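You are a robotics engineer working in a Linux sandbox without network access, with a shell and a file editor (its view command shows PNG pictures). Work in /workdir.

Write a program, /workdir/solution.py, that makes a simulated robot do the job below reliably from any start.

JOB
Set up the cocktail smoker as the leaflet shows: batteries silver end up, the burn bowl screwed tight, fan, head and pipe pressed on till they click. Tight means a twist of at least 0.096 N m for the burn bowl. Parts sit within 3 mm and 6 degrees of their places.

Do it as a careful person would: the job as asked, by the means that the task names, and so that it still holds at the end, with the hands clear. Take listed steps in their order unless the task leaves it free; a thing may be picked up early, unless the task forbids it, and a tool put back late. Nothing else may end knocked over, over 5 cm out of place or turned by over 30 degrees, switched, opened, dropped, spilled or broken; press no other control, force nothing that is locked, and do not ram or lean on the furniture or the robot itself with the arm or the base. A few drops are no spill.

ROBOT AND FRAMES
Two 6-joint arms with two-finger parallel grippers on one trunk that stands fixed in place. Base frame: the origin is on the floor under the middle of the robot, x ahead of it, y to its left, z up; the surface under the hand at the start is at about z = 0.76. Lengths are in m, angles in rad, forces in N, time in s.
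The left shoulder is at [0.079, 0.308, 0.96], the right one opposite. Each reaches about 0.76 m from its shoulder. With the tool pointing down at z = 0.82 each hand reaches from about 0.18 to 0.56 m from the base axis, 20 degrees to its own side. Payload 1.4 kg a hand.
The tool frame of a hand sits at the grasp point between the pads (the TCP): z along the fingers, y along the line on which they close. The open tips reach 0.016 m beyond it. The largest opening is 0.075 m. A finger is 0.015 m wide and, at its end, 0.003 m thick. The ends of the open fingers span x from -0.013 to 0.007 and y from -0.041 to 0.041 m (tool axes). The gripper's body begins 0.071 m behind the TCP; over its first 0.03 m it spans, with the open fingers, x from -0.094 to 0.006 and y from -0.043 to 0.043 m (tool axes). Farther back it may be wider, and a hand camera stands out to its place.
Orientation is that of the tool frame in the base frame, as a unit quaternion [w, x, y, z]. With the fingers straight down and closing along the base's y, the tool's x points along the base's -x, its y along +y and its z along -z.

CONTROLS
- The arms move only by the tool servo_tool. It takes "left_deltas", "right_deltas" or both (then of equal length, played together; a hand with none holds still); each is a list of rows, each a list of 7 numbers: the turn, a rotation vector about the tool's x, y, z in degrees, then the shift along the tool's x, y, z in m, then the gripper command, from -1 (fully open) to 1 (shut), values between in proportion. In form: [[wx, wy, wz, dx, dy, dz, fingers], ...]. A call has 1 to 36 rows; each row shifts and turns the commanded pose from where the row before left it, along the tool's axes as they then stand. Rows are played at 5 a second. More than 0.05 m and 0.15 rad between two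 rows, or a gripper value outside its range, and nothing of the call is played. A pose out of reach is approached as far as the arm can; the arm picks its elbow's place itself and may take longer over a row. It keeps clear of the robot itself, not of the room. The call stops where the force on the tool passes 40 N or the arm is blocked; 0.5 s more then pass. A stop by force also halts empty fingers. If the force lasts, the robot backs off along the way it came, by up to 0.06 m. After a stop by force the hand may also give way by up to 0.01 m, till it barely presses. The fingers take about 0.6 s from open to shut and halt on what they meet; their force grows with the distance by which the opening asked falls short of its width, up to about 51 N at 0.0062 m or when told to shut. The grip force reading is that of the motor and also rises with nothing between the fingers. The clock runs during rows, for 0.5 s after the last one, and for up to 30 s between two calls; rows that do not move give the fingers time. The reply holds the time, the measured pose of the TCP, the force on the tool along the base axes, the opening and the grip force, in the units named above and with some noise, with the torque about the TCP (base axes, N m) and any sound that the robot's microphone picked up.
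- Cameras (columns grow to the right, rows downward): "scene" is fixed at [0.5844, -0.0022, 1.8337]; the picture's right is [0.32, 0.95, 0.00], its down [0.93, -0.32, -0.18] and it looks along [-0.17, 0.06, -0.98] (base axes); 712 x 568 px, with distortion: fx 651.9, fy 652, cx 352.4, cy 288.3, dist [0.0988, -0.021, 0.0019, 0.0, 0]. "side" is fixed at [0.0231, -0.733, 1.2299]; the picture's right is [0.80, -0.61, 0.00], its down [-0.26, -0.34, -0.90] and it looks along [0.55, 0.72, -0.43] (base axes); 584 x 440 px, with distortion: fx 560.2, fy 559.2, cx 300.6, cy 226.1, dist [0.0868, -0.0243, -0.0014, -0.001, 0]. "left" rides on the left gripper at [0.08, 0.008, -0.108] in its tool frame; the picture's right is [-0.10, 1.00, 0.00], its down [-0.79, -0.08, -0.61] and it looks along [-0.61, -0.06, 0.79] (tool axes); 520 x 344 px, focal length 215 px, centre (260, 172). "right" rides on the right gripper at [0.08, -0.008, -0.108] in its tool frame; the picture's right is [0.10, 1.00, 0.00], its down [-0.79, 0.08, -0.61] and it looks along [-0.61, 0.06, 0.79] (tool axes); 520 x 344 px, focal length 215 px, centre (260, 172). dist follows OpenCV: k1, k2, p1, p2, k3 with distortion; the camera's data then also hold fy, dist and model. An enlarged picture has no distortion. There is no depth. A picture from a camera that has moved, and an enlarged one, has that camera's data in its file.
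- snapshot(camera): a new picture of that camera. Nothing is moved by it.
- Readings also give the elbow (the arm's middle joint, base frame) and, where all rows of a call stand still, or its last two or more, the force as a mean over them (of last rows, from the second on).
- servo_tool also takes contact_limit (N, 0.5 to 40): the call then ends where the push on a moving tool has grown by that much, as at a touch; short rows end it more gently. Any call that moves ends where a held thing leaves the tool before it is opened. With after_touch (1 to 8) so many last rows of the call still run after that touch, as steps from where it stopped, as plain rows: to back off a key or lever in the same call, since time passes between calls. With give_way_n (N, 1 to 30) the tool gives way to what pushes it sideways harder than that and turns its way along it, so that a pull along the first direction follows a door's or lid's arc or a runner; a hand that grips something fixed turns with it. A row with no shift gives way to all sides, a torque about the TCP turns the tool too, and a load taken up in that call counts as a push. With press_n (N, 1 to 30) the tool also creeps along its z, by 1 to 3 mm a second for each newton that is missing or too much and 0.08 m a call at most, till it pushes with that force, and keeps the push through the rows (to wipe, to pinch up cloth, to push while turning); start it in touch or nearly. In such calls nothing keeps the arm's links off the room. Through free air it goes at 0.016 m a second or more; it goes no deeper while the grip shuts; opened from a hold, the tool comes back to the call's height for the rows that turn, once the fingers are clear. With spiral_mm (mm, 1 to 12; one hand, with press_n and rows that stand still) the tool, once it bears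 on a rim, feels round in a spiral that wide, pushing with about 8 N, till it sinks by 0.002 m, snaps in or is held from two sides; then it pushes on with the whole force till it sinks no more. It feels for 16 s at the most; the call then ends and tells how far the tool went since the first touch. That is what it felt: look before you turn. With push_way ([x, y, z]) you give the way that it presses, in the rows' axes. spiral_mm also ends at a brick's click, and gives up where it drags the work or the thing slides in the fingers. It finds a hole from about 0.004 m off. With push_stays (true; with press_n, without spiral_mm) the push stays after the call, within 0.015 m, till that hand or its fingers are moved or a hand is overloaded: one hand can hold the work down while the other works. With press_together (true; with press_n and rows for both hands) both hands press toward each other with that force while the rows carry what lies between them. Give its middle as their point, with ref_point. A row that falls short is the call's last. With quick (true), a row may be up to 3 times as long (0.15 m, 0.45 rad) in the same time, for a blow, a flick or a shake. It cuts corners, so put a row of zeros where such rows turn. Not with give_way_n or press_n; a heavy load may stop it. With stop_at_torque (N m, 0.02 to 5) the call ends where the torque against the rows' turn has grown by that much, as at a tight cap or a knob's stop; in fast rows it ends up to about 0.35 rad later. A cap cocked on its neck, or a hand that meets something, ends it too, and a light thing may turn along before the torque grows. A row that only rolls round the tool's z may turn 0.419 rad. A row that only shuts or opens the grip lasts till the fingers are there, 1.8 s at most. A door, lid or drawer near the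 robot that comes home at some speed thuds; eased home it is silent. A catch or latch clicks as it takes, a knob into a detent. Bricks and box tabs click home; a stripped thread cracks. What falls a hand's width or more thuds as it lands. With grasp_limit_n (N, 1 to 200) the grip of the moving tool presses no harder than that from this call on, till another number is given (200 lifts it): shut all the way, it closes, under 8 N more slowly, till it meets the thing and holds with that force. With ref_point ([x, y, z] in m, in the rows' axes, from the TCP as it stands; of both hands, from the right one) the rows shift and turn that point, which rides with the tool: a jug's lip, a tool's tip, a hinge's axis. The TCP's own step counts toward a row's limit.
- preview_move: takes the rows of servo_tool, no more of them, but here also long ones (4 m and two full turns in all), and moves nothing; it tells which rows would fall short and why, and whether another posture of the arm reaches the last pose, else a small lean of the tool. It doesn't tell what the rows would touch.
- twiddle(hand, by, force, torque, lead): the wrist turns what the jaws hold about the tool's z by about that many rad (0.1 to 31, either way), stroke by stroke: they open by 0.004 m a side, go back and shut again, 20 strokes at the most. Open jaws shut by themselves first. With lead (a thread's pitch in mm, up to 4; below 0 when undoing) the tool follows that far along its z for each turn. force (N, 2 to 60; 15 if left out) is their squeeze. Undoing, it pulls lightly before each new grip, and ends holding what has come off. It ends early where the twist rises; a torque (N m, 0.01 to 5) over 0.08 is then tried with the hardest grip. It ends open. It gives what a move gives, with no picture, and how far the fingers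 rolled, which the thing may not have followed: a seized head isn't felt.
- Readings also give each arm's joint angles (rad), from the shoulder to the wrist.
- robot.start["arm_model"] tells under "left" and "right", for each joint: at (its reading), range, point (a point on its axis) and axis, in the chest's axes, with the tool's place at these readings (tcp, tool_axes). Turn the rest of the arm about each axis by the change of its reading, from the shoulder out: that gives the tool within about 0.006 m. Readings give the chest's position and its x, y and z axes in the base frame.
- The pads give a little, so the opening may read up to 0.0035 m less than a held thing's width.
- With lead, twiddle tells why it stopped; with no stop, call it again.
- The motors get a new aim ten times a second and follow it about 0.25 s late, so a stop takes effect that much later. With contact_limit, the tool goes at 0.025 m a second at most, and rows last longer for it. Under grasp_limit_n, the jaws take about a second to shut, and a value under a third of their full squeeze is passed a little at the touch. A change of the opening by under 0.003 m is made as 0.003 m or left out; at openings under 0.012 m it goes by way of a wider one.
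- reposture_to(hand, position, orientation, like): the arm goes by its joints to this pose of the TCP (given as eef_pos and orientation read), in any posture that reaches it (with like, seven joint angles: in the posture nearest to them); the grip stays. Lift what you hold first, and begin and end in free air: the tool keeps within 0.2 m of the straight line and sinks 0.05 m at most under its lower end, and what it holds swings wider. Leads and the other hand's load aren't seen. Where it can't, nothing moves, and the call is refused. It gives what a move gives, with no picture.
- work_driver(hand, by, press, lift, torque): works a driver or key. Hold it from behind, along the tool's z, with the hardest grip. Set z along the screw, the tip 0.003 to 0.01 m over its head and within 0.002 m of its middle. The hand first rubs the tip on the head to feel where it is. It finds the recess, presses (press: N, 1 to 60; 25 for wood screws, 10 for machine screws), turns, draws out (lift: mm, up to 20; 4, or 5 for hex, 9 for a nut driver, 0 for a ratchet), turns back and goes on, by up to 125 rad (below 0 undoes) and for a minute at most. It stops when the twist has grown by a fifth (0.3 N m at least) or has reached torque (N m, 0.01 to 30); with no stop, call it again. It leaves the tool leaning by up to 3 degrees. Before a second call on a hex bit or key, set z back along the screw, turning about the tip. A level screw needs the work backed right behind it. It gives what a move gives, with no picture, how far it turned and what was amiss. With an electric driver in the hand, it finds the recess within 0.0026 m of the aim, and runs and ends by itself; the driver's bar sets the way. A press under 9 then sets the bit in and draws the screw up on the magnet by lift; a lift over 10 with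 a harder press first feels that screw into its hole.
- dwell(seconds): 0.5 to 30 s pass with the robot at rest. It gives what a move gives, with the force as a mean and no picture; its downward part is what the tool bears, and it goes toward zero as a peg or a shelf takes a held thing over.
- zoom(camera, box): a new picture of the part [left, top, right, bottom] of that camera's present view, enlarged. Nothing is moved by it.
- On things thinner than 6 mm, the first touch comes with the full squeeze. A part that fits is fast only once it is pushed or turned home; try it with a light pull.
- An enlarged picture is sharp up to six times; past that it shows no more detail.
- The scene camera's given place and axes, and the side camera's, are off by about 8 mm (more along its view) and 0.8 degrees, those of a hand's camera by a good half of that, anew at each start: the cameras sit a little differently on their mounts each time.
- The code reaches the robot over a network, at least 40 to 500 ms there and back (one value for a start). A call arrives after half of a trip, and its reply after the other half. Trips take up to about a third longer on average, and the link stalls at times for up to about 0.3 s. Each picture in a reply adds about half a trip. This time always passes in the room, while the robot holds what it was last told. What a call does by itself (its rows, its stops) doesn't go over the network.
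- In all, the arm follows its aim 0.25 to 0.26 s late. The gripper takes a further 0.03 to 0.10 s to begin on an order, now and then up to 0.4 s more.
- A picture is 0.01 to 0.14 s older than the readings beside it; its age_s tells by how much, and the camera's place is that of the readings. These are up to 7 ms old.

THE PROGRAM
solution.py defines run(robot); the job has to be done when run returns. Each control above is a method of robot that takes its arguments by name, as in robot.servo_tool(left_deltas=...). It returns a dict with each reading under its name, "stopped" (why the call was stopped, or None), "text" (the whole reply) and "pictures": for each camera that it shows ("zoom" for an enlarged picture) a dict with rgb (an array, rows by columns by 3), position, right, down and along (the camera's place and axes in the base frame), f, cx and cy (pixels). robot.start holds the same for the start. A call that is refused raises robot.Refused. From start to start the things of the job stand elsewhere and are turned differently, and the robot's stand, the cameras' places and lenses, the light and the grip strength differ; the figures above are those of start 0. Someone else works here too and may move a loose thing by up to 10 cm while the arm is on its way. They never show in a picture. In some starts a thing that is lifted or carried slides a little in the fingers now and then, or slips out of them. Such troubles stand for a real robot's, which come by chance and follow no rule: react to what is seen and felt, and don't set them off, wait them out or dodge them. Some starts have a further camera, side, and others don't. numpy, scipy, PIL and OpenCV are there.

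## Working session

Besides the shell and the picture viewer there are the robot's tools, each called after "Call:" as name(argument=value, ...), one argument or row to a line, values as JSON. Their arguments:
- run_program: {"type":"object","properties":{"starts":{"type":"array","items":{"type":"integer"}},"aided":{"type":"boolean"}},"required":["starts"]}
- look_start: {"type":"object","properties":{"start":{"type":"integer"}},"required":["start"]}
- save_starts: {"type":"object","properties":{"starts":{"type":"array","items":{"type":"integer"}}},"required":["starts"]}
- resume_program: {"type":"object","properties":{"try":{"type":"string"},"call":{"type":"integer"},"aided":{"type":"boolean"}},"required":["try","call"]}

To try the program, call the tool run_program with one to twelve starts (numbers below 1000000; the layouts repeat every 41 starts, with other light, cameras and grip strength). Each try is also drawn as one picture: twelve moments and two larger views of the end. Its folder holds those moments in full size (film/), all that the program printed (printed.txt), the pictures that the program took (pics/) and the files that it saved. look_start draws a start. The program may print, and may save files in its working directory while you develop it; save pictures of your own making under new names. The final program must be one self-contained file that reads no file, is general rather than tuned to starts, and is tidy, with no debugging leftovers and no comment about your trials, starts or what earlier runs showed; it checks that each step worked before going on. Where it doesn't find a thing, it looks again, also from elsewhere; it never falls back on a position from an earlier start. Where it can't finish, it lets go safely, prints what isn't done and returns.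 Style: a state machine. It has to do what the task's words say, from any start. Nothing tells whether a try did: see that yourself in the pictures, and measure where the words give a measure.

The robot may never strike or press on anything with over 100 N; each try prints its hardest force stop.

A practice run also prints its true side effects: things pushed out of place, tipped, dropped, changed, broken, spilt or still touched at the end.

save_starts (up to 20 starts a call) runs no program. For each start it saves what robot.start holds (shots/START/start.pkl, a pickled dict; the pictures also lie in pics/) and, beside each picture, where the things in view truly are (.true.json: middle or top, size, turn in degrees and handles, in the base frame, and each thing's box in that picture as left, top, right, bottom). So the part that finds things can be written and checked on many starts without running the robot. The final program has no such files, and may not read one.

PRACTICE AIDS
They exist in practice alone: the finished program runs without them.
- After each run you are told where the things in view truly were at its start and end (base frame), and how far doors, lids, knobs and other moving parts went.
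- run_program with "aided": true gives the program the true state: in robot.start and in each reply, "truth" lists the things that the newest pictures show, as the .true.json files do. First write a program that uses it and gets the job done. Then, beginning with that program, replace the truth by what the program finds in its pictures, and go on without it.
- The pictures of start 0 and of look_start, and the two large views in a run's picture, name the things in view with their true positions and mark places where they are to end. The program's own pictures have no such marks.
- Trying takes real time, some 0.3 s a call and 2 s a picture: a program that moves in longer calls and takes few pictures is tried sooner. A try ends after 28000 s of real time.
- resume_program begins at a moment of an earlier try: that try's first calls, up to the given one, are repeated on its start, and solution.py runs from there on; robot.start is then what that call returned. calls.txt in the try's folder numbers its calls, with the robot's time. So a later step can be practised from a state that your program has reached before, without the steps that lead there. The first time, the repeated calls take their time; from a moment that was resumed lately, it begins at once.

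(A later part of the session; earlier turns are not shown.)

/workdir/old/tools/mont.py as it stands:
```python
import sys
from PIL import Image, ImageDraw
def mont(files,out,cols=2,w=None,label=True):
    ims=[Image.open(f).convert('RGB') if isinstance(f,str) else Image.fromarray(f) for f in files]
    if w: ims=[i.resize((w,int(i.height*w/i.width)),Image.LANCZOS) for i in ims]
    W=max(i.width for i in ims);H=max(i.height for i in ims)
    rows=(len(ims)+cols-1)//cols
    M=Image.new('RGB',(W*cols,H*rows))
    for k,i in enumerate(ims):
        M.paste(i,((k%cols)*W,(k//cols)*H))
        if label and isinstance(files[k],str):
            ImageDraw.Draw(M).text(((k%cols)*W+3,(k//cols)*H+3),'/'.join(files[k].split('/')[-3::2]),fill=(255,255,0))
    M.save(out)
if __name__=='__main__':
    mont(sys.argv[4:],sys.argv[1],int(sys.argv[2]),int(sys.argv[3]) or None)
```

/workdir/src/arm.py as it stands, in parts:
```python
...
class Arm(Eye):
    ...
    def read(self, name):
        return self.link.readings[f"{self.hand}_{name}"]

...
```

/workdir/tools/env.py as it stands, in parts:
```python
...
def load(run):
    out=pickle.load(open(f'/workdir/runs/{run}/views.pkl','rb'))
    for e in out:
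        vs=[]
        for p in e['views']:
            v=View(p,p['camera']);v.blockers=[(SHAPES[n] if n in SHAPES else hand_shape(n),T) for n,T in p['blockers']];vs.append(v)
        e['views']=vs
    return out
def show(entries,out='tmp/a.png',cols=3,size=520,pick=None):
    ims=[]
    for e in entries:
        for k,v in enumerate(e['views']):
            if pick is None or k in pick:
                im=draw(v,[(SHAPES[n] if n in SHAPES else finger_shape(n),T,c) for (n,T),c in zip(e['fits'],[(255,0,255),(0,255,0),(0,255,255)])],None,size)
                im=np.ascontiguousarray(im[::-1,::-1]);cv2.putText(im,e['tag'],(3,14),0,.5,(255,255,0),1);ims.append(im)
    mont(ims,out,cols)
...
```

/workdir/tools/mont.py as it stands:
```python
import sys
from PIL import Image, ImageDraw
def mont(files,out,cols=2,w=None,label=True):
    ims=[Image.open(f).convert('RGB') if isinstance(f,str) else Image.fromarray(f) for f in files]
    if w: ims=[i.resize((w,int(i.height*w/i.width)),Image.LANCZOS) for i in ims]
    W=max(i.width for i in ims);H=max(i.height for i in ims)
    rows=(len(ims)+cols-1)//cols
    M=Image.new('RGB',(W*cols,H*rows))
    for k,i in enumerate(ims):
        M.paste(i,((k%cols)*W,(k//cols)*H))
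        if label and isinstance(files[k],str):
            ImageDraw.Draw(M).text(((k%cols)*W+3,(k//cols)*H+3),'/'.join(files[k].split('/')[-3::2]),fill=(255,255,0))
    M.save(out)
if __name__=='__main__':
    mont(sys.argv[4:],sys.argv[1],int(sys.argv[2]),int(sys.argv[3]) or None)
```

```bash
cd /workdir && for r in 026_start7 026_start8 022_start3; do echo $r; awk '/== approach \[.pipe/{f=1} f' runs/$r/log.txt | grep -v "spot\|^  board" | cut -c1-200; done
```

```text
026_start7
== approach ['pipe'] t 801.8 real 1459 call 641
  plan ('right', '8.0', '(-5 42)', '(4 40)') ('relay', array([27.  , -3.21, 81.83]), '(-60 40)')
  locate pipe 0.75 98 moved [2.6 -0.8 0.8 deg | -4.4 10.9 -6.2 mm] 1
  locate pipe 0.84 93 moved [-0.5 -0.6 -0.2 deg | 0.1 -3.0 -0.8 mm] 1
== grasp ['pipe'] t 814.4 real 1475 call 645
  settle True [ 1.6  -0.05  1.92]
  grip (0, 60) 8.8 50.9
== hand_over ['pipe'] t 827.0 real 1489 call 652
   !! left None ['left hand out of reach, approached as far as the arm can: row 16 (row 16: joint 4 at its end (1 is at the shoulder); short by 0.006 m and 0.017 rad)']
== back_off ['pipe'] t 830.9 real 1496 call 653
== find ['pipe'] t 834.7 real 1501 call 655
== hand_over ['pipe'] t 842.7 real 1520 call 666
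  locate pipe 0.86 127 moved [3.7 -1.1 -2.1 deg | 10.0 3.8 2.1 mm] 1
  locate pipe 0.88 111 moved [-0.3 0.2 0.4 deg | 1.6 1.4 -2.1 mm] 1
  settle True [-1.08 -0.73 -2.87]
  grip (0, 60) 9.4 51.0
  grip (23.9,) 23.8 0.1
== carry ['pipe'] t 874.6 real 1569 call 679
== align ['pipe'] t 887.1 real 1593 call 681
  set board [531.51  92.71 759.6 ] -86.3
  locate pipe 0.64 241 moved [1.7 1.2 2.6 deg | -1.3 0.8 2.7 mm] goal [0.3 1.5 2.1 deg | -7.0 -2.6 35.4 mm] 2
  settle True [ 0.66  0.46 -1.43]
  locate pipe 0.66 235 moved [-1.2 1.0 0.3 deg | 1.3 -2.3 -0.7 mm] goal [-1.3 0.9 0.2 deg | 0.9 -1.6 20.4 mm] 2
  settle True [ 0.33 -0.3   0.26]
  locate pipe 0.68 227 moved [0.1 0.4 0.1 deg | -0.3 -0.2 0.2 mm] goal [-0.0 0.5 0.2 deg | -0.0 0.1 23.0 mm] 2
== insert ['pipe'] t 903.2 real 1631 call 706
    play [-1.1 0.7 -0.1 deg | 0.4 -3.1 0.2 mm] F [-0.04  0.45  0.17] M [-0.01, -0.06, -0.01] w 9.4
    play [-0.7 -0.0 -0.2 deg | 0.5 -2.1 -0.4 mm] F [ 2.  -1.7 -0.2] M [-0.05, 0.08, -0.03] w 9.4
== press ['pipe'] t 908.4 real 1644 call 708
    play [-0.6 -0.1 -0.3 deg | 0.3 -2.4 -2.4 mm] F [-0.25 -0.68  3.42] M [-0.12, 0.03, -0.05] w 9.2
    play [-0.6 -0.3 -0.3 deg | 0.7 -3.4 -3.5 mm] F [-1.13  0.25  6.97] M [-0.22, 0.04, -0.07] w 9.2
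    play [-0.6 -0.4 -0.4 deg | 0.6 -3.9 -4.6 mm] F [ 0.24 -0.07 12.12] M [-0.36, 0.04, -0.12] w 9.4
    play [-0.5 -0.7 -0.0 deg | 0.5 -4.2 -6.2 mm] F [-0.86  1.02 15.32] M [-0.36, 0.08, -0.09] w 9.4
   !! left None ['heard: snap']
    play [-0.5 -0.5 -0.2 deg | -0.2 -4.0 -7.6 mm] F [-1.78  1.58 19.31] M [-0.3, -0.04, -0.2] w 9.4
    play [0.5 -0.9 -0.1 deg | 0.5 1.1 -3.8 mm] F [ 1.4 -1.   0.8] M [-0.1, -0.03, -0.03] w 9.4
    play [-0.4 -0.4 -0.1 deg | 1.5 -1.2 -3.7 mm] F [-2.9  3.6 -1.7] M [-0.13, -0.08, -0.11] w 9.4
== release ['pipe'] t 921.1 real 1691 call 715
  grip (17.9,) 18.4 0.1
== check ['pipe'] t 924.5 real 1695 call 717
  grip (75.0,) 74.6 0.2
  locate pipe 0.78 225 moved [0.1 -1.2 -0.3 deg | -0.5 1.1 -4.1 mm] goal [0.1 -1.2 -0.3 deg | -0.5 1.1 -4.1 mm] 2
== finish [] t 926.1 real 1701 call 726
end
  first battery[0.0 0.0 0.0 deg | 62.6 10.2 43.7 mm]
  second battery[0.0 0.0 0.0 deg | 62.6 -10.2 43.7 mm]
  fan[0.0 0.0 0.0 deg | 94.0 0.0 82.0 mm]
  head[0.0 0.0 0.0 deg | 82.0 0.0 73.7 mm]
  bowl[0.0 0.0 0.0 deg | 100.0 -0.0 103.0 mm]
  pellet[0.0 0.0 0.0 deg | 100.0 -0.0 115.0 mm]
  glass[0.0 0.0 0.0 deg | -62.0 0.0 18.6 mm]
  ice[0.0 0.0 0.0 deg | -62.0 0.0 29.1 mm]
  dome[0.0 0.0 0.0 deg | -62.0 0.0 18.6 mm]
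  pipe[0.0 0.0 0.0 deg | -3.5 -0.0 103.0 mm]
  [531.51  92.71 760.  ]
026_start8
== approach ['pipe'] t 789.1 real 1429 call 683
  plan ('right', '12.4', '(37 57)', '(3 40)') ('relay', array([27.  , -3.21, 81.83]), '(-108 49)')
  locate pipe 0.64 113 moved [-0.3 -0.2 -0.5 deg | 2.4 0.3 -2.3 mm] 1
  locate pipe 0.74 72 moved [0.2 1.0 0.0 deg | 1.2 1.5 4.0 mm] 1
== grasp ['pipe'] t 799.4 real 1441 call 687
  settle True [-1.03  0.05 -1.13]
  grip (0, 60) 9.0 53.2
== hand_over ['pipe'] t 809.7 real 1452 call 693
  locate pipe 0.96 111 moved [2.1 -1.7 -0.8 deg | -4.6 5.0 -0.3 mm] 1
  locate pipe 0.77 125 moved [-0.0 -0.6 -0.9 deg | 0.6 0.5 -1.3 mm] 1
  settle True [ 0.47  0.42 -0.2 ]
  grip (0, 60) 9.0 52.8
  grip (23.9,) 23.9 0.0
== carry ['pipe'] t 841.2 real 1500 call 706
== align ['pipe'] t 859.2 real 1530 call 709
  set board [533.08  80.46 760.31] -87.3
  locate pipe 0.70 211 moved [-0.6 0.6 1.7 deg | -0.5 1.0 2.0 mm] goal [-1.5 0.6 1.2 deg | -2.2 -1.2 36.8 mm] 2
  settle True [-0.68 -1.49 -0.02]
  locate pipe 0.68 217 moved [-0.2 0.0 0.2 deg | -0.4 0.2 0.3 mm] goal [-0.5 -0.1 0.0 deg | 1.1 -0.6 22.8 mm] 2
  settle True [-1.16 -0.69  0.49]
  locate pipe 0.67 218 moved [-0.7 0.7 0.3 deg | 0.5 -0.6 -0.9 mm] goal [-0.7 0.5 0.3 deg | 1.1 -1.8 22.1 mm] 2
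  settle True [0.1  0.47 1.04]
  locate pipe 0.67 205 moved [-0.3 0.5 0.0 deg | -0.5 -0.3 -1.1 mm] goal [-0.2 0.5 -0.0 deg | -0.9 -0.2 22.4 mm] 2
== insert ['pipe'] t 878.2 real 1569 call 741
    play [-0.0 0.4 -0.1 deg | 0.5 -1.0 10.5 mm] F [0.09 0.25 1.31] M [0.0, 0.01, 0.02] w 9.0
    play [0.4 0.1 0.2 deg | -1.4 1.5 6.9 mm] F [0.6 0.2 1.7] M [0.03, 0.0, -0.02] w 9.0
== press ['pipe'] t 883.2 real 1579 call 743
    play [-1.0 -0.2 0.4 deg | -1.4 -2.5 -2.3 mm] F [-0.95  1.22  0.97] M [-0.04, -0.07, -0.01] w 9.0
    play [-0.6 -0.5 0.4 deg | -0.9 -2.2 -5.4 mm] F [-1.47  1.45  8.03] M [-0.21, 0.08, -0.08] w 9.0
    play [-0.2 -0.6 0.8 deg | -1.2 -1.3 -7.3 mm] F [-0.94  1.56 11.78] M [-0.21, 0.01, -0.06] w 9.0
   !! left None ['heard: snap']
    play [-0.4 -0.7 1.1 deg | -2.8 -1.0 -9.9 mm] F [-2.4   1.65 16.3 ] M [-0.24, -0.15, -0.06] w 9.0
    play [1.1 -0.4 1.4 deg | -3.2 2.9 -5.4 mm] F [-5.3  3.2  0. ] M [-0.1, -0.11, 0.06] w 9.0
    play [0.5 -0.1 0.9 deg | -1.8 1.3 -4.2 mm] F [-1.1  2.3 -3. ] M [-0.02, -0.12, 0.13] w 9.0
== release ['pipe'] t 894.0 real 1618 call 749
  grip (17.9,) 18.0 0.1
== check ['pipe'] t 897.1 real 1622 call 751
  grip (75.0,) 74.5 0.1
  locate pipe 0.75 205 moved [0.1 -1.0 -0.1 deg | -1.0 0.8 -0.8 mm] goal [0.1 -1.0 -0.1 deg | -1.0 0.8 -0.8 mm] 2
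== finish [] t 898.7 real 1627 call 760
end
  first battery[0.0 0.0 0.0 deg | 62.6 10.2 43.7 mm]
  second battery[0.0 0.0 0.0 deg | 62.6 -10.2 43.7 mm]
  fan[0.0 0.0 0.0 deg | 94.0 0.0 82.0 mm]
  head[0.0 0.0 0.0 deg | 82.0 0.0 73.7 mm]
  bowl[0.0 0.0 0.0 deg | 100.0 0.0 103.0 mm]
  pellet[0.0 0.0 0.0 deg | 100.0 0.0 115.0 mm]
  glass[0.0 0.0 0.0 deg | -62.0 0.0 18.6 mm]
  ice[0.0 0.0 0.0 deg | -62.0 0.0 29.1 mm]
  dome[0.0 0.0 0.0 deg | -62.0 0.0 18.6 mm]
  pipe[0.0 0.0 0.0 deg | -3.5 0.0 103.0 mm]
  [533.08  80.46 760.  ]
022_start3
== approach ['pipe'] t 895.0 real 1952 call 659
  plan ('right', '9.9', '(-4 52)', '(-1 40)') ('relay', array([27.  , -3.21, 81.83]), '(-35 67)')
  locate pipe 0.74 98 moved [1.8 0.1 1.2 deg | -7.8 4.9 -4.6 mm] 1
  locate pipe 0.75 97 moved [0.2 0.9 -1.5 deg | -4.8 0.6 -0.1 mm] 1
== grasp ['pipe'] t 910.9 real 1970 call 663
  settle True [-0.75 -0.88  0.22]
  grip (0, 60) 8.8 56.9
== hand_over ['pipe'] t 925.3 real 1992 call 670
  locate pipe 0.72 137 moved [0.5 0.4 1.2 deg | 3.4 -0.3 -6.2 mm] 1
  locate pipe 0.71 128 moved [1.2 -0.9 -1.0 deg | 1.8 3.1 -0.9 mm] 1
  settle True [-0.25 -0.53 -1.69]
  grip (0, 60) 9.5 57.2
  grip (23.9,) 23.8 0.1
== carry ['pipe'] t 965.5 real 2062 call 684
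== align ['pipe'] t 976.4 real 2082 call 686
  set board [543.52  26.83 762.53] -90.6
  locate pipe 0.58 168 moved [4.3 -3.7 3.2 deg | 4.3 3.3 2.8 mm] goal [3.2 -3.6 2.9 deg | -1.2 -6.1 30.8 mm] 2
  settle True [-0.01 -0.09 -0.49]
  locate pipe 0.67 172 moved [2.7 -0.5 0.3 deg | -5.2 -2.0 -1.0 mm] goal [2.3 -0.3 -0.1 deg | -5.1 -2.0 17.5 mm] 2
== put_down ['pipe'] t 988.4 real 2112 call 703
  grip (19.9,) 20.3 0.0
== approach ['pipe'] t 1012.8 real 2159 call 709
  plan ('right', '13.6', '(30 30)', '(-1 40)') ('relay', array([27.  , -3.21, 81.83]), '(-20 30)')
  locate pipe 0.47 154 moved [-2.9 2.8 2.4 deg | 1.6 -7.7 -15.7 mm] 1
  locate pipe 0.43 156 moved [-1.5 -2.2 0.9 deg | 7.0 5.1 -2.4 mm] 1
== lost ['pipe'] t 1029.2 real 2186 call 714
== find ['pipe'] t 1029.2 real 2186 call 714
== approach ['pipe'] t 1033.8 real 2207 call 724
  plan ('right', '16.2', '(31 30)', '(-1 40)') ('relay', array([27.  , -3.21, 81.83]), '(-20 30)')
  locate pipe 0.62 163 moved [-0.4 -0.8 0.7 deg | 6.6 1.4 -5.3 mm] 1
  locate pipe 0.57 154 moved [-0.5 0.4 -0.3 deg | 4.1 2.7 -0.6 mm] 1
== grasp ['pipe'] t 1051.3 real 2227 call 728
  settle True [0.9  0.32 0.82]
  grip (0, 60) 8.6 56.7
== hand_over ['pipe'] t 1063.4 real 2242 call 734
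  locate pipe 0.60 110 moved [0.4 -1.3 1.9 deg | -9.2 0.5 -6.6 mm] 1
  locate pipe 0.61 123 moved [-0.3 -0.1 -0.7 deg | 2.3 3.4 -3.4 mm] 1
  settle True [ 0.43  0.51 -1.84]
  grip (0, 60) 9.4 56.8
  grip (23.9,) 23.6 0.0
== carry ['pipe'] t 1086.8 real 2280 call 745
== align ['pipe'] t 1098.7 real 2297 call 747
  set board [545.62  27.8  764.22] -90.4
  locate pipe 0.70 152 moved [0.5 -1.9 1.6 deg | -0.5 -1.7 -2.9 mm] goal [-0.1 -1.5 1.5 deg | 0.9 -7.8 28.6 mm] 2
  settle True [ 0.02 -1.48 -1.91]
  locate pipe 0.72 142 moved [0.6 -0.4 -0.4 deg | -1.0 -0.4 0.6 mm] goal [0.3 -0.3 -0.6 deg | 0.4 -0.3 17.6 mm] 2
== insert ['pipe'] t 1110.0 real 2326 call 764
    play [0.3 -0.4 -0.7 deg | -0.2 -2.2 6.2 mm] F [-1.43  1.16 -1.11] M [-0.06, 0.01, 0.0] w 9.4
    play [0.3 -0.1 -0.1 deg | 0.6 -0.8 5.8 mm] F [-2.   1.7  0.4] M [0.0, 0.11, -0.01] w 9.4
== press ['pipe'] t 1116.7 real 2339 call 766
    play [-0.2 0.3 -0.3 deg | 1.2 -0.4 3.4 mm] F [-1.9   1.69  1.36] M [0.04, -0.06, -0.03] w 9.4
    play [-0.5 0.2 -0.8 deg | 4.1 0.5 -1.7 mm] F [-0.8   0.73  5.34] M [0.2, -0.04, -0.03] w 9.4
    play [-0.3 -0.1 -1.0 deg | 5.0 -0.1 -4.7 mm] F [-1.73  0.48 11.11] M [0.07, 0.06, -0.13] w 9.4
   !! left None ['heard: snap']
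    play [-1.2 -0.4 0.7 deg | -0.4 -5.4 -13.3 mm] F [-3.79  2.41 13.47] M [-0.09, 0.0, 0.06] w 9.4
    play [0.5 0.2 1.3 deg | -4.1 -2.9 -5.6 mm] F [-1.3 -0.7  4.3] M [-0.08, 0.23, 0.09] w 9.4
    play [-0.3 0.3 0.9 deg | -2.3 -3.0 -5.3 mm] F [-2.6  3.7 -1.7] M [-0.15, -0.02, 0.05] w 9.4
== release ['pipe'] t 1128.4 real 2375 call 772
  grip (17.9,) 18.4 0.1
== check ['pipe'] t 1131.9 real 2379 call 774
  grip (75.0,) 74.5 0.0
  locate pipe 0.69 166 moved [-1.1 -0.7 0.8 deg | 0.5 -0.3 -7.5 mm] goal [-1.1 -0.7 0.8 deg | 0.5 -0.3 -7.5 mm] 2
== finish [] t 1133.7 real 2387 call 783
end
  first battery[0.0 0.0 0.0 deg | 62.6 10.2 43.7 mm]
  second battery[0.0 0.0 0.0 deg | 62.6 -10.2 43.7 mm]
  fan[0.0 0.0 0.0 deg | 94.0 0.0 82.0 mm]
  head[0.0 0.0 0.0 deg | 82.0 0.0 73.7 mm]
  bowl[0.0 0.0 0.0 deg | 100.0 0.0 103.0 mm]
  pellet[0.0 0.0 0.0 deg | 100.0 0.0 115.0 mm]
  glass[0.0 0.0 0.0 deg | -62.0 0.0 18.6 mm]
  ice[0.0 0.0 0.0 deg | -62.0 0.0 29.1 mm]
  dome[0.0 0.0 0.0 deg | -62.0 0.0 18.6 mm]
  pipe[0.0 0.0 0.0 deg | -3.5 0.0 106.7 mm]
  [545.62  27.8  760.  ]
```

```bash
cd /workdir && cat tmp/v.py tools/env.py tools/ed.py && python - <<'E'
import pickle,glob
for f in sorted(glob.glob('runs/0[2]*/views.pkl')):
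    V=pickle.load(open(f,'rb'))
    print(f,[ (i,v['tag'][5:9]) for i,v in enumerate(V) if v['tag'] in('pipe check','pipe align','pipe insert')])
E
```

```text
exec(open('/workdir/tools/env.py').read())
run,pat=sys.argv[1:3];sel=eval(sys.argv[3]) if len(sys.argv)>3 else slice(None)
es=[e for e in load(run) if pat in e['tag']]
es=[es[i] for i in sel] if isinstance(sel,(list,tuple)) else es[sel]
show(es,cols=int(sys.argv[4]) if len(sys.argv)>4 else 3,size=int(sys.argv[5]) if len(sys.argv)>5 else 440)
import pickle,time,os,sys,json
for f in open('/workdir/src/ORDER').read().split():
    exec(compile(open('/workdir/src/'+f+'.py').read(),f+'.py','exec'))
sys.path.insert(0,'/workdir/tools')
from mont import mont
np.set_printoptions(precision=2,suppress=True,linewidth=200)
def draw(view,items,crop=None,size=None,pad=25):
    """items: (shape,T,colour)"""
    trs=[(view.trace(s,T),c) for s,T,c in items]
    im=np.uint8(np.clip(view.rgb,0,255));o=np.zeros(2);k=1
    if crop is not None:
        px=np.vstack([trs[i][0].pixels for i in crop])
        if len(px):
            c=(px.min(0)+px.max(0))/2;r=(px.max(0)-px.min(0)).max()/2+pad
            o=np.maximum(c-r,0).astype(int);e=(c+r).astype(int);im=im[o[1]:e[1],o[0]:e[0]]
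    if size:
        k=size/max(im.shape[:2]);im=cv2.resize(im,None,fx=k,fy=k,interpolation=cv2.INTER_CUBIC if k>1 else cv2.INTER_AREA)
    im=np.ascontiguousarray(im)
    for t,c in trs:
        for p in t.pixels:
            q=np.round((p-o+.5)*k-.5).astype(int)
            if 0<=q[0]<im.shape[1]-1 and 0<=q[1]<im.shape[0]-1: im[q[1]:q[1]+2,q[0]:q[0]+2]=c
    return im
NAMES={'oak pellet':'pellet','rocks glass':'glass','ice ball':'ice','smoke dome':'dome','fan wheel':'fan','smoker head':'head','burn bowl':'bowl','smoke pipe':'pipe','ice mould':'mould','smoker board':'board','leaflet':'leaflet'}
def true_poses(truth):
    out={};nb=0
    for t in truth:
        n=NAMES.get(t['name'])
        if t['name']=='battery': n=('first battery','second battery')[nb];nb+=1
        if t['name']=='parts holder': n='rack' if t['size'][2]<.04 else 'stand'
        if n is None or 'centre' not in t: continue
        out[n]=pose(rz(np.radians(t['yaw']+(180 if n=='stand' else 0))),[*t['centre'][:2],t['foot_top_z'][0]])
    if 'rack' not in out and 'pellet' in out: out['rack']=out['pellet']@shift(-52,0,-14)
    if 'stand' not in out and 'pipe' in out: out['stand']=out['pipe']@shift(0,0,-14)
    return out
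def load(run):
    out=pickle.load(open(f'/workdir/runs/{run}/views.pkl','rb'))
    for e in out:
        vs=[]
        for p in e['views']:
            v=View(p,p['camera']);v.blockers=[(SHAPES[n] if n in SHAPES else hand_shape(n),T) for n,T in p['blockers']];vs.append(v)
        e['views']=vs
    return out
def show(entries,out='tmp/a.png',cols=3,size=520,pick=None):
    ims=[]
    for e in entries:
        for k,v in enumerate(e['views']):
            if pick is None or k in pick:
                im=draw(v,[(SHAPES[n] if n in SHAPES else finger_shape(n),T,c) for (n,T),c in zip(e['fits'],[(255,0,255),(0,255,0),(0,255,255)])],None,size)
                im=np.ascontiguousarray(im[::-1,::-1]);cv2.putText(im,e['tag'],(3,14),0,.5,(255,255,0),1);ims.append(im)
    mont(ims,out,cols)
def per_edge(pairs,shape,label=''):
    """pairs: (view,T)"""
    import copy
    for k,e in enumerate(shape.edges):
        s=copy.copy(shape);s.edges=[e];sup=[];off=[];sup0=[]
        for v,T in pairs:
            b=v.blockers;v.blockers=[x for x in b if x[0] is not shape];t=v.trace(s,T);v.blockers=b
            if not len(t.pixels): continue
            o,w=v.edges_near(t,5);l=np.minimum(w*2,1)*np.exp(-.5*(o/1.2)**2);sup+=list(l.max(1))
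            j=(w*np.exp(-.5*(o/3)**2)).argmax(1);i=np.arange(len(j));ok=w[i,j]>.2;off+=list((o[i,j]/t.scale*1e3)[ok])
            o,w=v.edges_near(t._replace(tints=t.tints*0),5);sup0+=list((np.minimum(w*2,1)*np.exp(-.5*(o/1.2)**2)).max(1))
        p=e[0](np.array([100,-200,200.]))[0]
        if sup: print(label,k,'z %.1f..%.1f x %.0f..%.0f'%(p[:,2].min(),p[:,2].max(),p[:,0].min(),p[:,0].max()),e[1],'n',len(sup),'sup %.2f plain %.2f'%(np.mean(sup),np.mean(sup0)),'off',np.percentile(off,[25,50,75]) if off else '')
def sub(f,a,b,n=1):
    f='/workdir/src/'+f+'.py' if '/' not in f else f
    s=open(f).read();assert s.count(a)>=1,(f,a);open(f,'w').write(s.replace(a,b) if n==0 else s.replace(a,b,n))
def cut(f,a,b,new):
    f='/workdir/src/'+f+'.py' if '/' not in f else f
    s=open(f).read();i=s.index(a);j=s.index(b,i+1) if b else len(s);open(f,'w').write(s[:i]+new+s[j:])
runs/020_start1/views.pkl []
runs/021_start1/views.pkl []
runs/022_start3/views.pkl [(70, 'alig'), (71, 'alig'), (79, 'alig'), (80, 'alig'), (81, 'chec')]
runs/023_start4/views.pkl []
runs/025_start4/views.pkl [(18, 'alig'), (19, 'alig'), (20, 'alig'), (21, 'alig'), (22, 'chec')]
runs/025_start5/views.pkl [(23, 'alig'), (24, 'alig'), (25, 'alig'), (26, 'chec')]
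runs/026_start6/views.pkl []
runs/026_start7/views.pkl [(66, 'alig'), (67, 'alig'), (68, 'alig'), (69, 'chec')]
runs/026_start8/views.pkl [(70, 'alig'), (71, 'alig'), (72, 'alig'), (73, 'alig'), (74, 'chec')]
runs/027_start6/views.pkl []
runs/028_start6/views.pkl [(5, 'alig'), (6, 'alig'), (7, 'alig'), (8, 'alig'), (9, 'chec'), (12, 'alig'), (17, 'alig'), (18, 'alig'), (19, 'alig'), (20, 'inse'), (21, 'alig'), (22, 'alig'), (23, 'alig'), (24, 'alig'), (25, 'inse'), (26, 'alig'), (27, 'alig'), (28, 'alig'), (29, 'chec'), (30, 'chec')]
```

```bash
cd /workdir && cat > tmp/p1.py <<'E'
exec(open('/workdir/tools/env.py').read())
es=[]
for r in ('022_start3','025_start4','025_start5','026_start7','026_start8'):
    es+=[e for e in load(r) if e['tag']=='pipe check'][:1]
es+=[load('028_start6')[12]]
show(es,cols=3,size=520)
E
python tmp/p1.py; cat src/shape.py
```

```text
# ---------------------------------------------------------------- edge models, built in millimetres

PLAIN, WARM, BLUE, GREY = (0, 0, 0), (1, 0, -1), (-1, 0, 1), (-1, -0.3, 0.3)
GOLD, LIGHT, SHADE = (0.4, 0.6, -1), (1, 0.5, -0.5), (-1, -0.8, -0.6)


def circle(r, count):
    """Points and outward normals round a circle."""
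    a = (np.arange(count) + 0.5) / count * 2 * np.pi
    out = np.c_[np.cos(a), np.sin(a), 0 * a]
    return r * out, out


def oblong(a, b, corner, count):
    """Points and outward normals round a rectangle of half sides a, b; count per side and per corner."""
    points, normals = [], []
    for k, (u, v, n) in enumerate([(a, b, count[1]), (b, a, count[0])] * 2):
        along = ((np.arange(n) + 0.5) / n * 2 - 1) * (v - corner)
        arc = circle(1, 4 * count[2])[1][:count[2]]
        at = np.vstack([np.c_[np.full(n, u), along, np.zeros(n)], [u - corner, v - corner, 0] + corner * arc])
        points.append(at @ rz(k * np.pi / 2).T)
        normals.append(np.vstack([np.tile([1.0, 0, 0], (n, 1)), arc]) @ rz(k * np.pi / 2).T)
    return np.vstack(points), np.vstack(normals)


def corners(*values):
    return np.array(list(product(*values)), float)


def hull(points):
    """Face planes, in metres, of the convex solid round points in millimetres."""
    return np.unique(np.round(ConvexHull(np.asarray(points) * MM).equations, 6), axis=0)


class Shape:
    """The edges that a camera can see of a thing, and the convex solids that make up its bulk.

    An edge's tint is the mix of log red, green and blue that is higher on its inner side than on its outer.
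    """

    def __init__(self):
        self.edges, self.opaque, self.bulk = [], [], []

    def crease(self, points, outer, inner, mode, tint=PLAIN, fillet=0.0):
        """Edge between two faces. It counts where "any" face shows, "both" do, or one alone ("outline")."""
        outer, inner = (np.broadcast_to(unit(face), points.shape) for face in (outer, inner))
        tangent, middle = unit(np.cross(outer, inner)), outer + inner
        core = points - fillet * middle / (1 + dots(outer, inner))[:, None]

        def seen(eye):
            ray = unit(eye - points)
            a, b = dots(outer, ray), dots(inner, ray)
            normal, outline = unit(np.cross(tangent, ray)), a * b < 0
            normal *= np.sign(dots(normal, np.where(outline[:, None], middle, outer - inner)))[:, None]
            shows = {"any": np.maximum(a, b) > 0.03, "both": np.minimum(a, b) > 0.05, "outline": outline}[mode]
            return core + fillet * np.where(outline[:, None], normal, unit(middle)), normal, shows

        self.edges.append((seen, tint))

    def rim(self, loop, at, slopes, mode, tint=PLAIN, fillet=0.0):
        """Level edge along a loop; slopes are its faces' normals, in degrees above the outward level."""
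        points, out = loop
        self.crease(points + at, *(np.cos(s) * out + np.sin(s) * UP for s in np.radians(slopes)), mode, tint, fillet)

    def uprights(self, x, a, b, heights, tint, fillet=0.0):
        for sx, sy in product((1, -1), repeat=2):
            self.crease(corners([x + sx * a], [sy * b], heights), [sx, 0, 0], [0, sy, 0], "outline", tint, fillet)

    def wire(self, points, tangent, outward, tint=PLAIN):
        """Edge that is always part of the outline."""
        def seen(eye):
            normal = unit(np.cross(tangent, eye - points))
            return points, normal * np.sign(normal @ outward)[:, None], np.ones(len(points), bool)

        self.edges.append((seen, tint))

    def lathe(self, x, r, z, tint=PLAIN, slope=0.0):
        """Outline of a turned surface about the upright at x, with radii r at heights z."""
        r, z, slope = (np.tile(v, 2) for v in np.broadcast_arrays(r, z, slope))
        side = np.repeat([1, -1], len(z) // 2)

        def seen(eye):
            c = (r - np.tan(slope) * (eye[2] - z)) / max(np.hypot(eye[0] - x, eye[1]), 1e-9)
            a = np.arctan2(eye[1], eye[0] - x) + side * np.arccos(np.clip(c, -1, 1))
            normal = np.c_[np.cos(a) * np.cos(slope), np.sin(a) * np.cos(slope), np.sin(slope)]
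            return np.c_[x + r * np.cos(a), r * np.sin(a), z], normal, np.abs(c) < 0.97

        self.edges.append((seen, tint))

    def tube(self, line, r, count, tint):
        """Round tube along a polyline in the plane of x and z."""
        for a, b in zip(line, line[1:]):
            ring = circle(r, 8)[0] @ [[0, 1, 0], np.cross(unit(b - a), [0, 1, 0]), UP]
            self.solid(np.vstack([a + ring, b + ring]))
        length = np.r_[0, np.cumsum(np.linalg.norm(np.diff(line, axis=0), axis=1))]
        centre = np.array([np.interp(np.linspace(1, length[-1] - 1, count), length, v) for v in line.T]).T
        centre, tangent = np.tile(centre, (2, 1)), np.tile(unit(np.gradient(centre, axis=0)), (2, 1))
        side = np.repeat([1, -1], count)[:, None]

        def seen(eye):
            ray = eye - centre
            across = ray - tangent * dots(ray, tangent)[:, None]
            c = np.minimum(r / np.linalg.norm(across, axis=1), 1)[:, None]
            normal = unit(across) * c + unit(np.cross(tangent, across)) * side * np.sqrt(1 - c * c)
            return centre + r * normal, normal, np.abs(dots(unit(ray), tangent)) < 0.93

        self.edges.append((seen, tint))

    def ball(self, centre, r, count):
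        def seen(eye):
            w = unit(eye - centre)
            u = unit(np.cross(w, [0.3, 0.5, 0.1]))
            c = r / np.linalg.norm(eye - centre)
            normal = circle(1, count)[0] @ [u, np.cross(w, u), w] * np.sqrt(1 - c * c) + c * w
            return centre + r * normal, normal, np.ones(count, bool)

        self.edges.append((seen, PLAIN))
        self.solid(centre + r * np.vstack([circle(np.cos(a), 12)[0] + np.sin(a) * UP for a in np.linspace(-1.4, 1.4, 7)]))

    def solid(self, points, clear=False):
        """Convex bulk round the points; it hides what lies behind it unless it is clear."""
        self.bulk.append(np.asarray(points, float))
        if not clear:
            self.opaque.append(hull(points))

    def prism(self, points, at, z0, z1, clear=False):
        self.solid(np.vstack([points + [*at, z0], points + [*at, z1]]), clear)

    def plate(self, a, b, corner, height, fillet, count):
        """Wooden plate with round corners."""
        loop = oblong(a, b, corner, count)
        self.rim(loop, (0, 0, height), (0, 90), "outline", WARM, fillet)
        self.rim(loop, (0, 0, 0), (0, -90), "outline", WARM, fillet)
        self.prism(oblong(a - 1, b - 1, corner, (2, 2, 2))[0], (0, 0), 2, height - 1.5)

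    def boss(self, x, r, z0, z1, tint, count=28):
        """Upright cylinder that stands on a face."""
        self.lathe(x, r, np.linspace(z0 + 1, z1 - 1, 10), tint)
        self.rim(circle(r, count), (x, 0, z1), (0, 90), "outline", tint)
        self.rim(circle(r, count), (x, 0, z1), (0, 90), "both")
        self.rim(circle(r, count), (x, 0, z0), (0, 90), "both", tint)
        self.prism(circle(r, 16)[0], (x, 0), z0, z1)

    @staticmethod
    def joined(members):
        """One shape made of several, each given with its pose."""
        whole = Shape()
        for shape, T in members:
            at = pose(T[:3, :3], T[:3, 3] / MM)

            def carry(seen, at=at):
                def carried(eye):
                    points, normals, shows = seen(apply(inv(at), eye))
                    return apply(at, points), normals @ at[:3, :3].T, shows
                return carried

            whole.edges += [(carry(seen), tint) for seen, tint in shape.edges]
            whole.opaque += [planes @ inv(T) for planes in shape.opaque]
            whole.bulk += [apply(at, points) for points in shape.bulk]
        return whole

    @cached_property
    def points(self):
        """Corners of the bulk in metres."""
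        return np.vstack(self.bulk) * MM

    @cached_property
    def box(self):
        return np.array([self.points.min(0), self.points.max(0)])

    @cached_property
    def middle(self):
        return self.box.mean(0)

    @cached_property
    def hulls(self):
        return [hull(points) for points in self.bulk]

    def distance(self, points, most):
        """How near the points come to the bulk, up to most."""
        points = points[np.maximum(self.box[0] - points, points - self.box[1]).max(1) < most]
        if len(points):
            most = min(most, *((points @ planes[:, :3].T + planes[:, 3]).max(1).min() for planes in self.hulls))
        return most

    def hides(self, eye, points, margin):
        hidden = np.zeros(len(points), bool)
        for planes in self.opaque:
            start = planes[:, :3] @ eye + planes[:, 3] - margin
            rate = (points - eye) @ planes[:, :3].T
            t = -start / np.where(np.abs(rate) < 1e-12, 1e-12, rate)
            hidden |= np.where(rate < 0, t, 0).max(1) < np.where(rate >= 0, t, 1).min(1).clip(None, 1)
        return hidden

    def outline(self, eye):
        """Edge points in metres, their normals across the line of sight, whether each shows, and their tints."""
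        parts = [seen(eye / MM) for seen, _ in self.edges]
        points, normals, shows = (np.concatenate(x) for x in zip(*parts))
        shows[shows] = ~self.hides(eye, points[shows] * MM, -0.4 * MM)
        tints = np.repeat([tint for _, tint in self.edges], [len(part[0]) for part in parts], axis=0)
        return points * MM, normals, shows, tints
```

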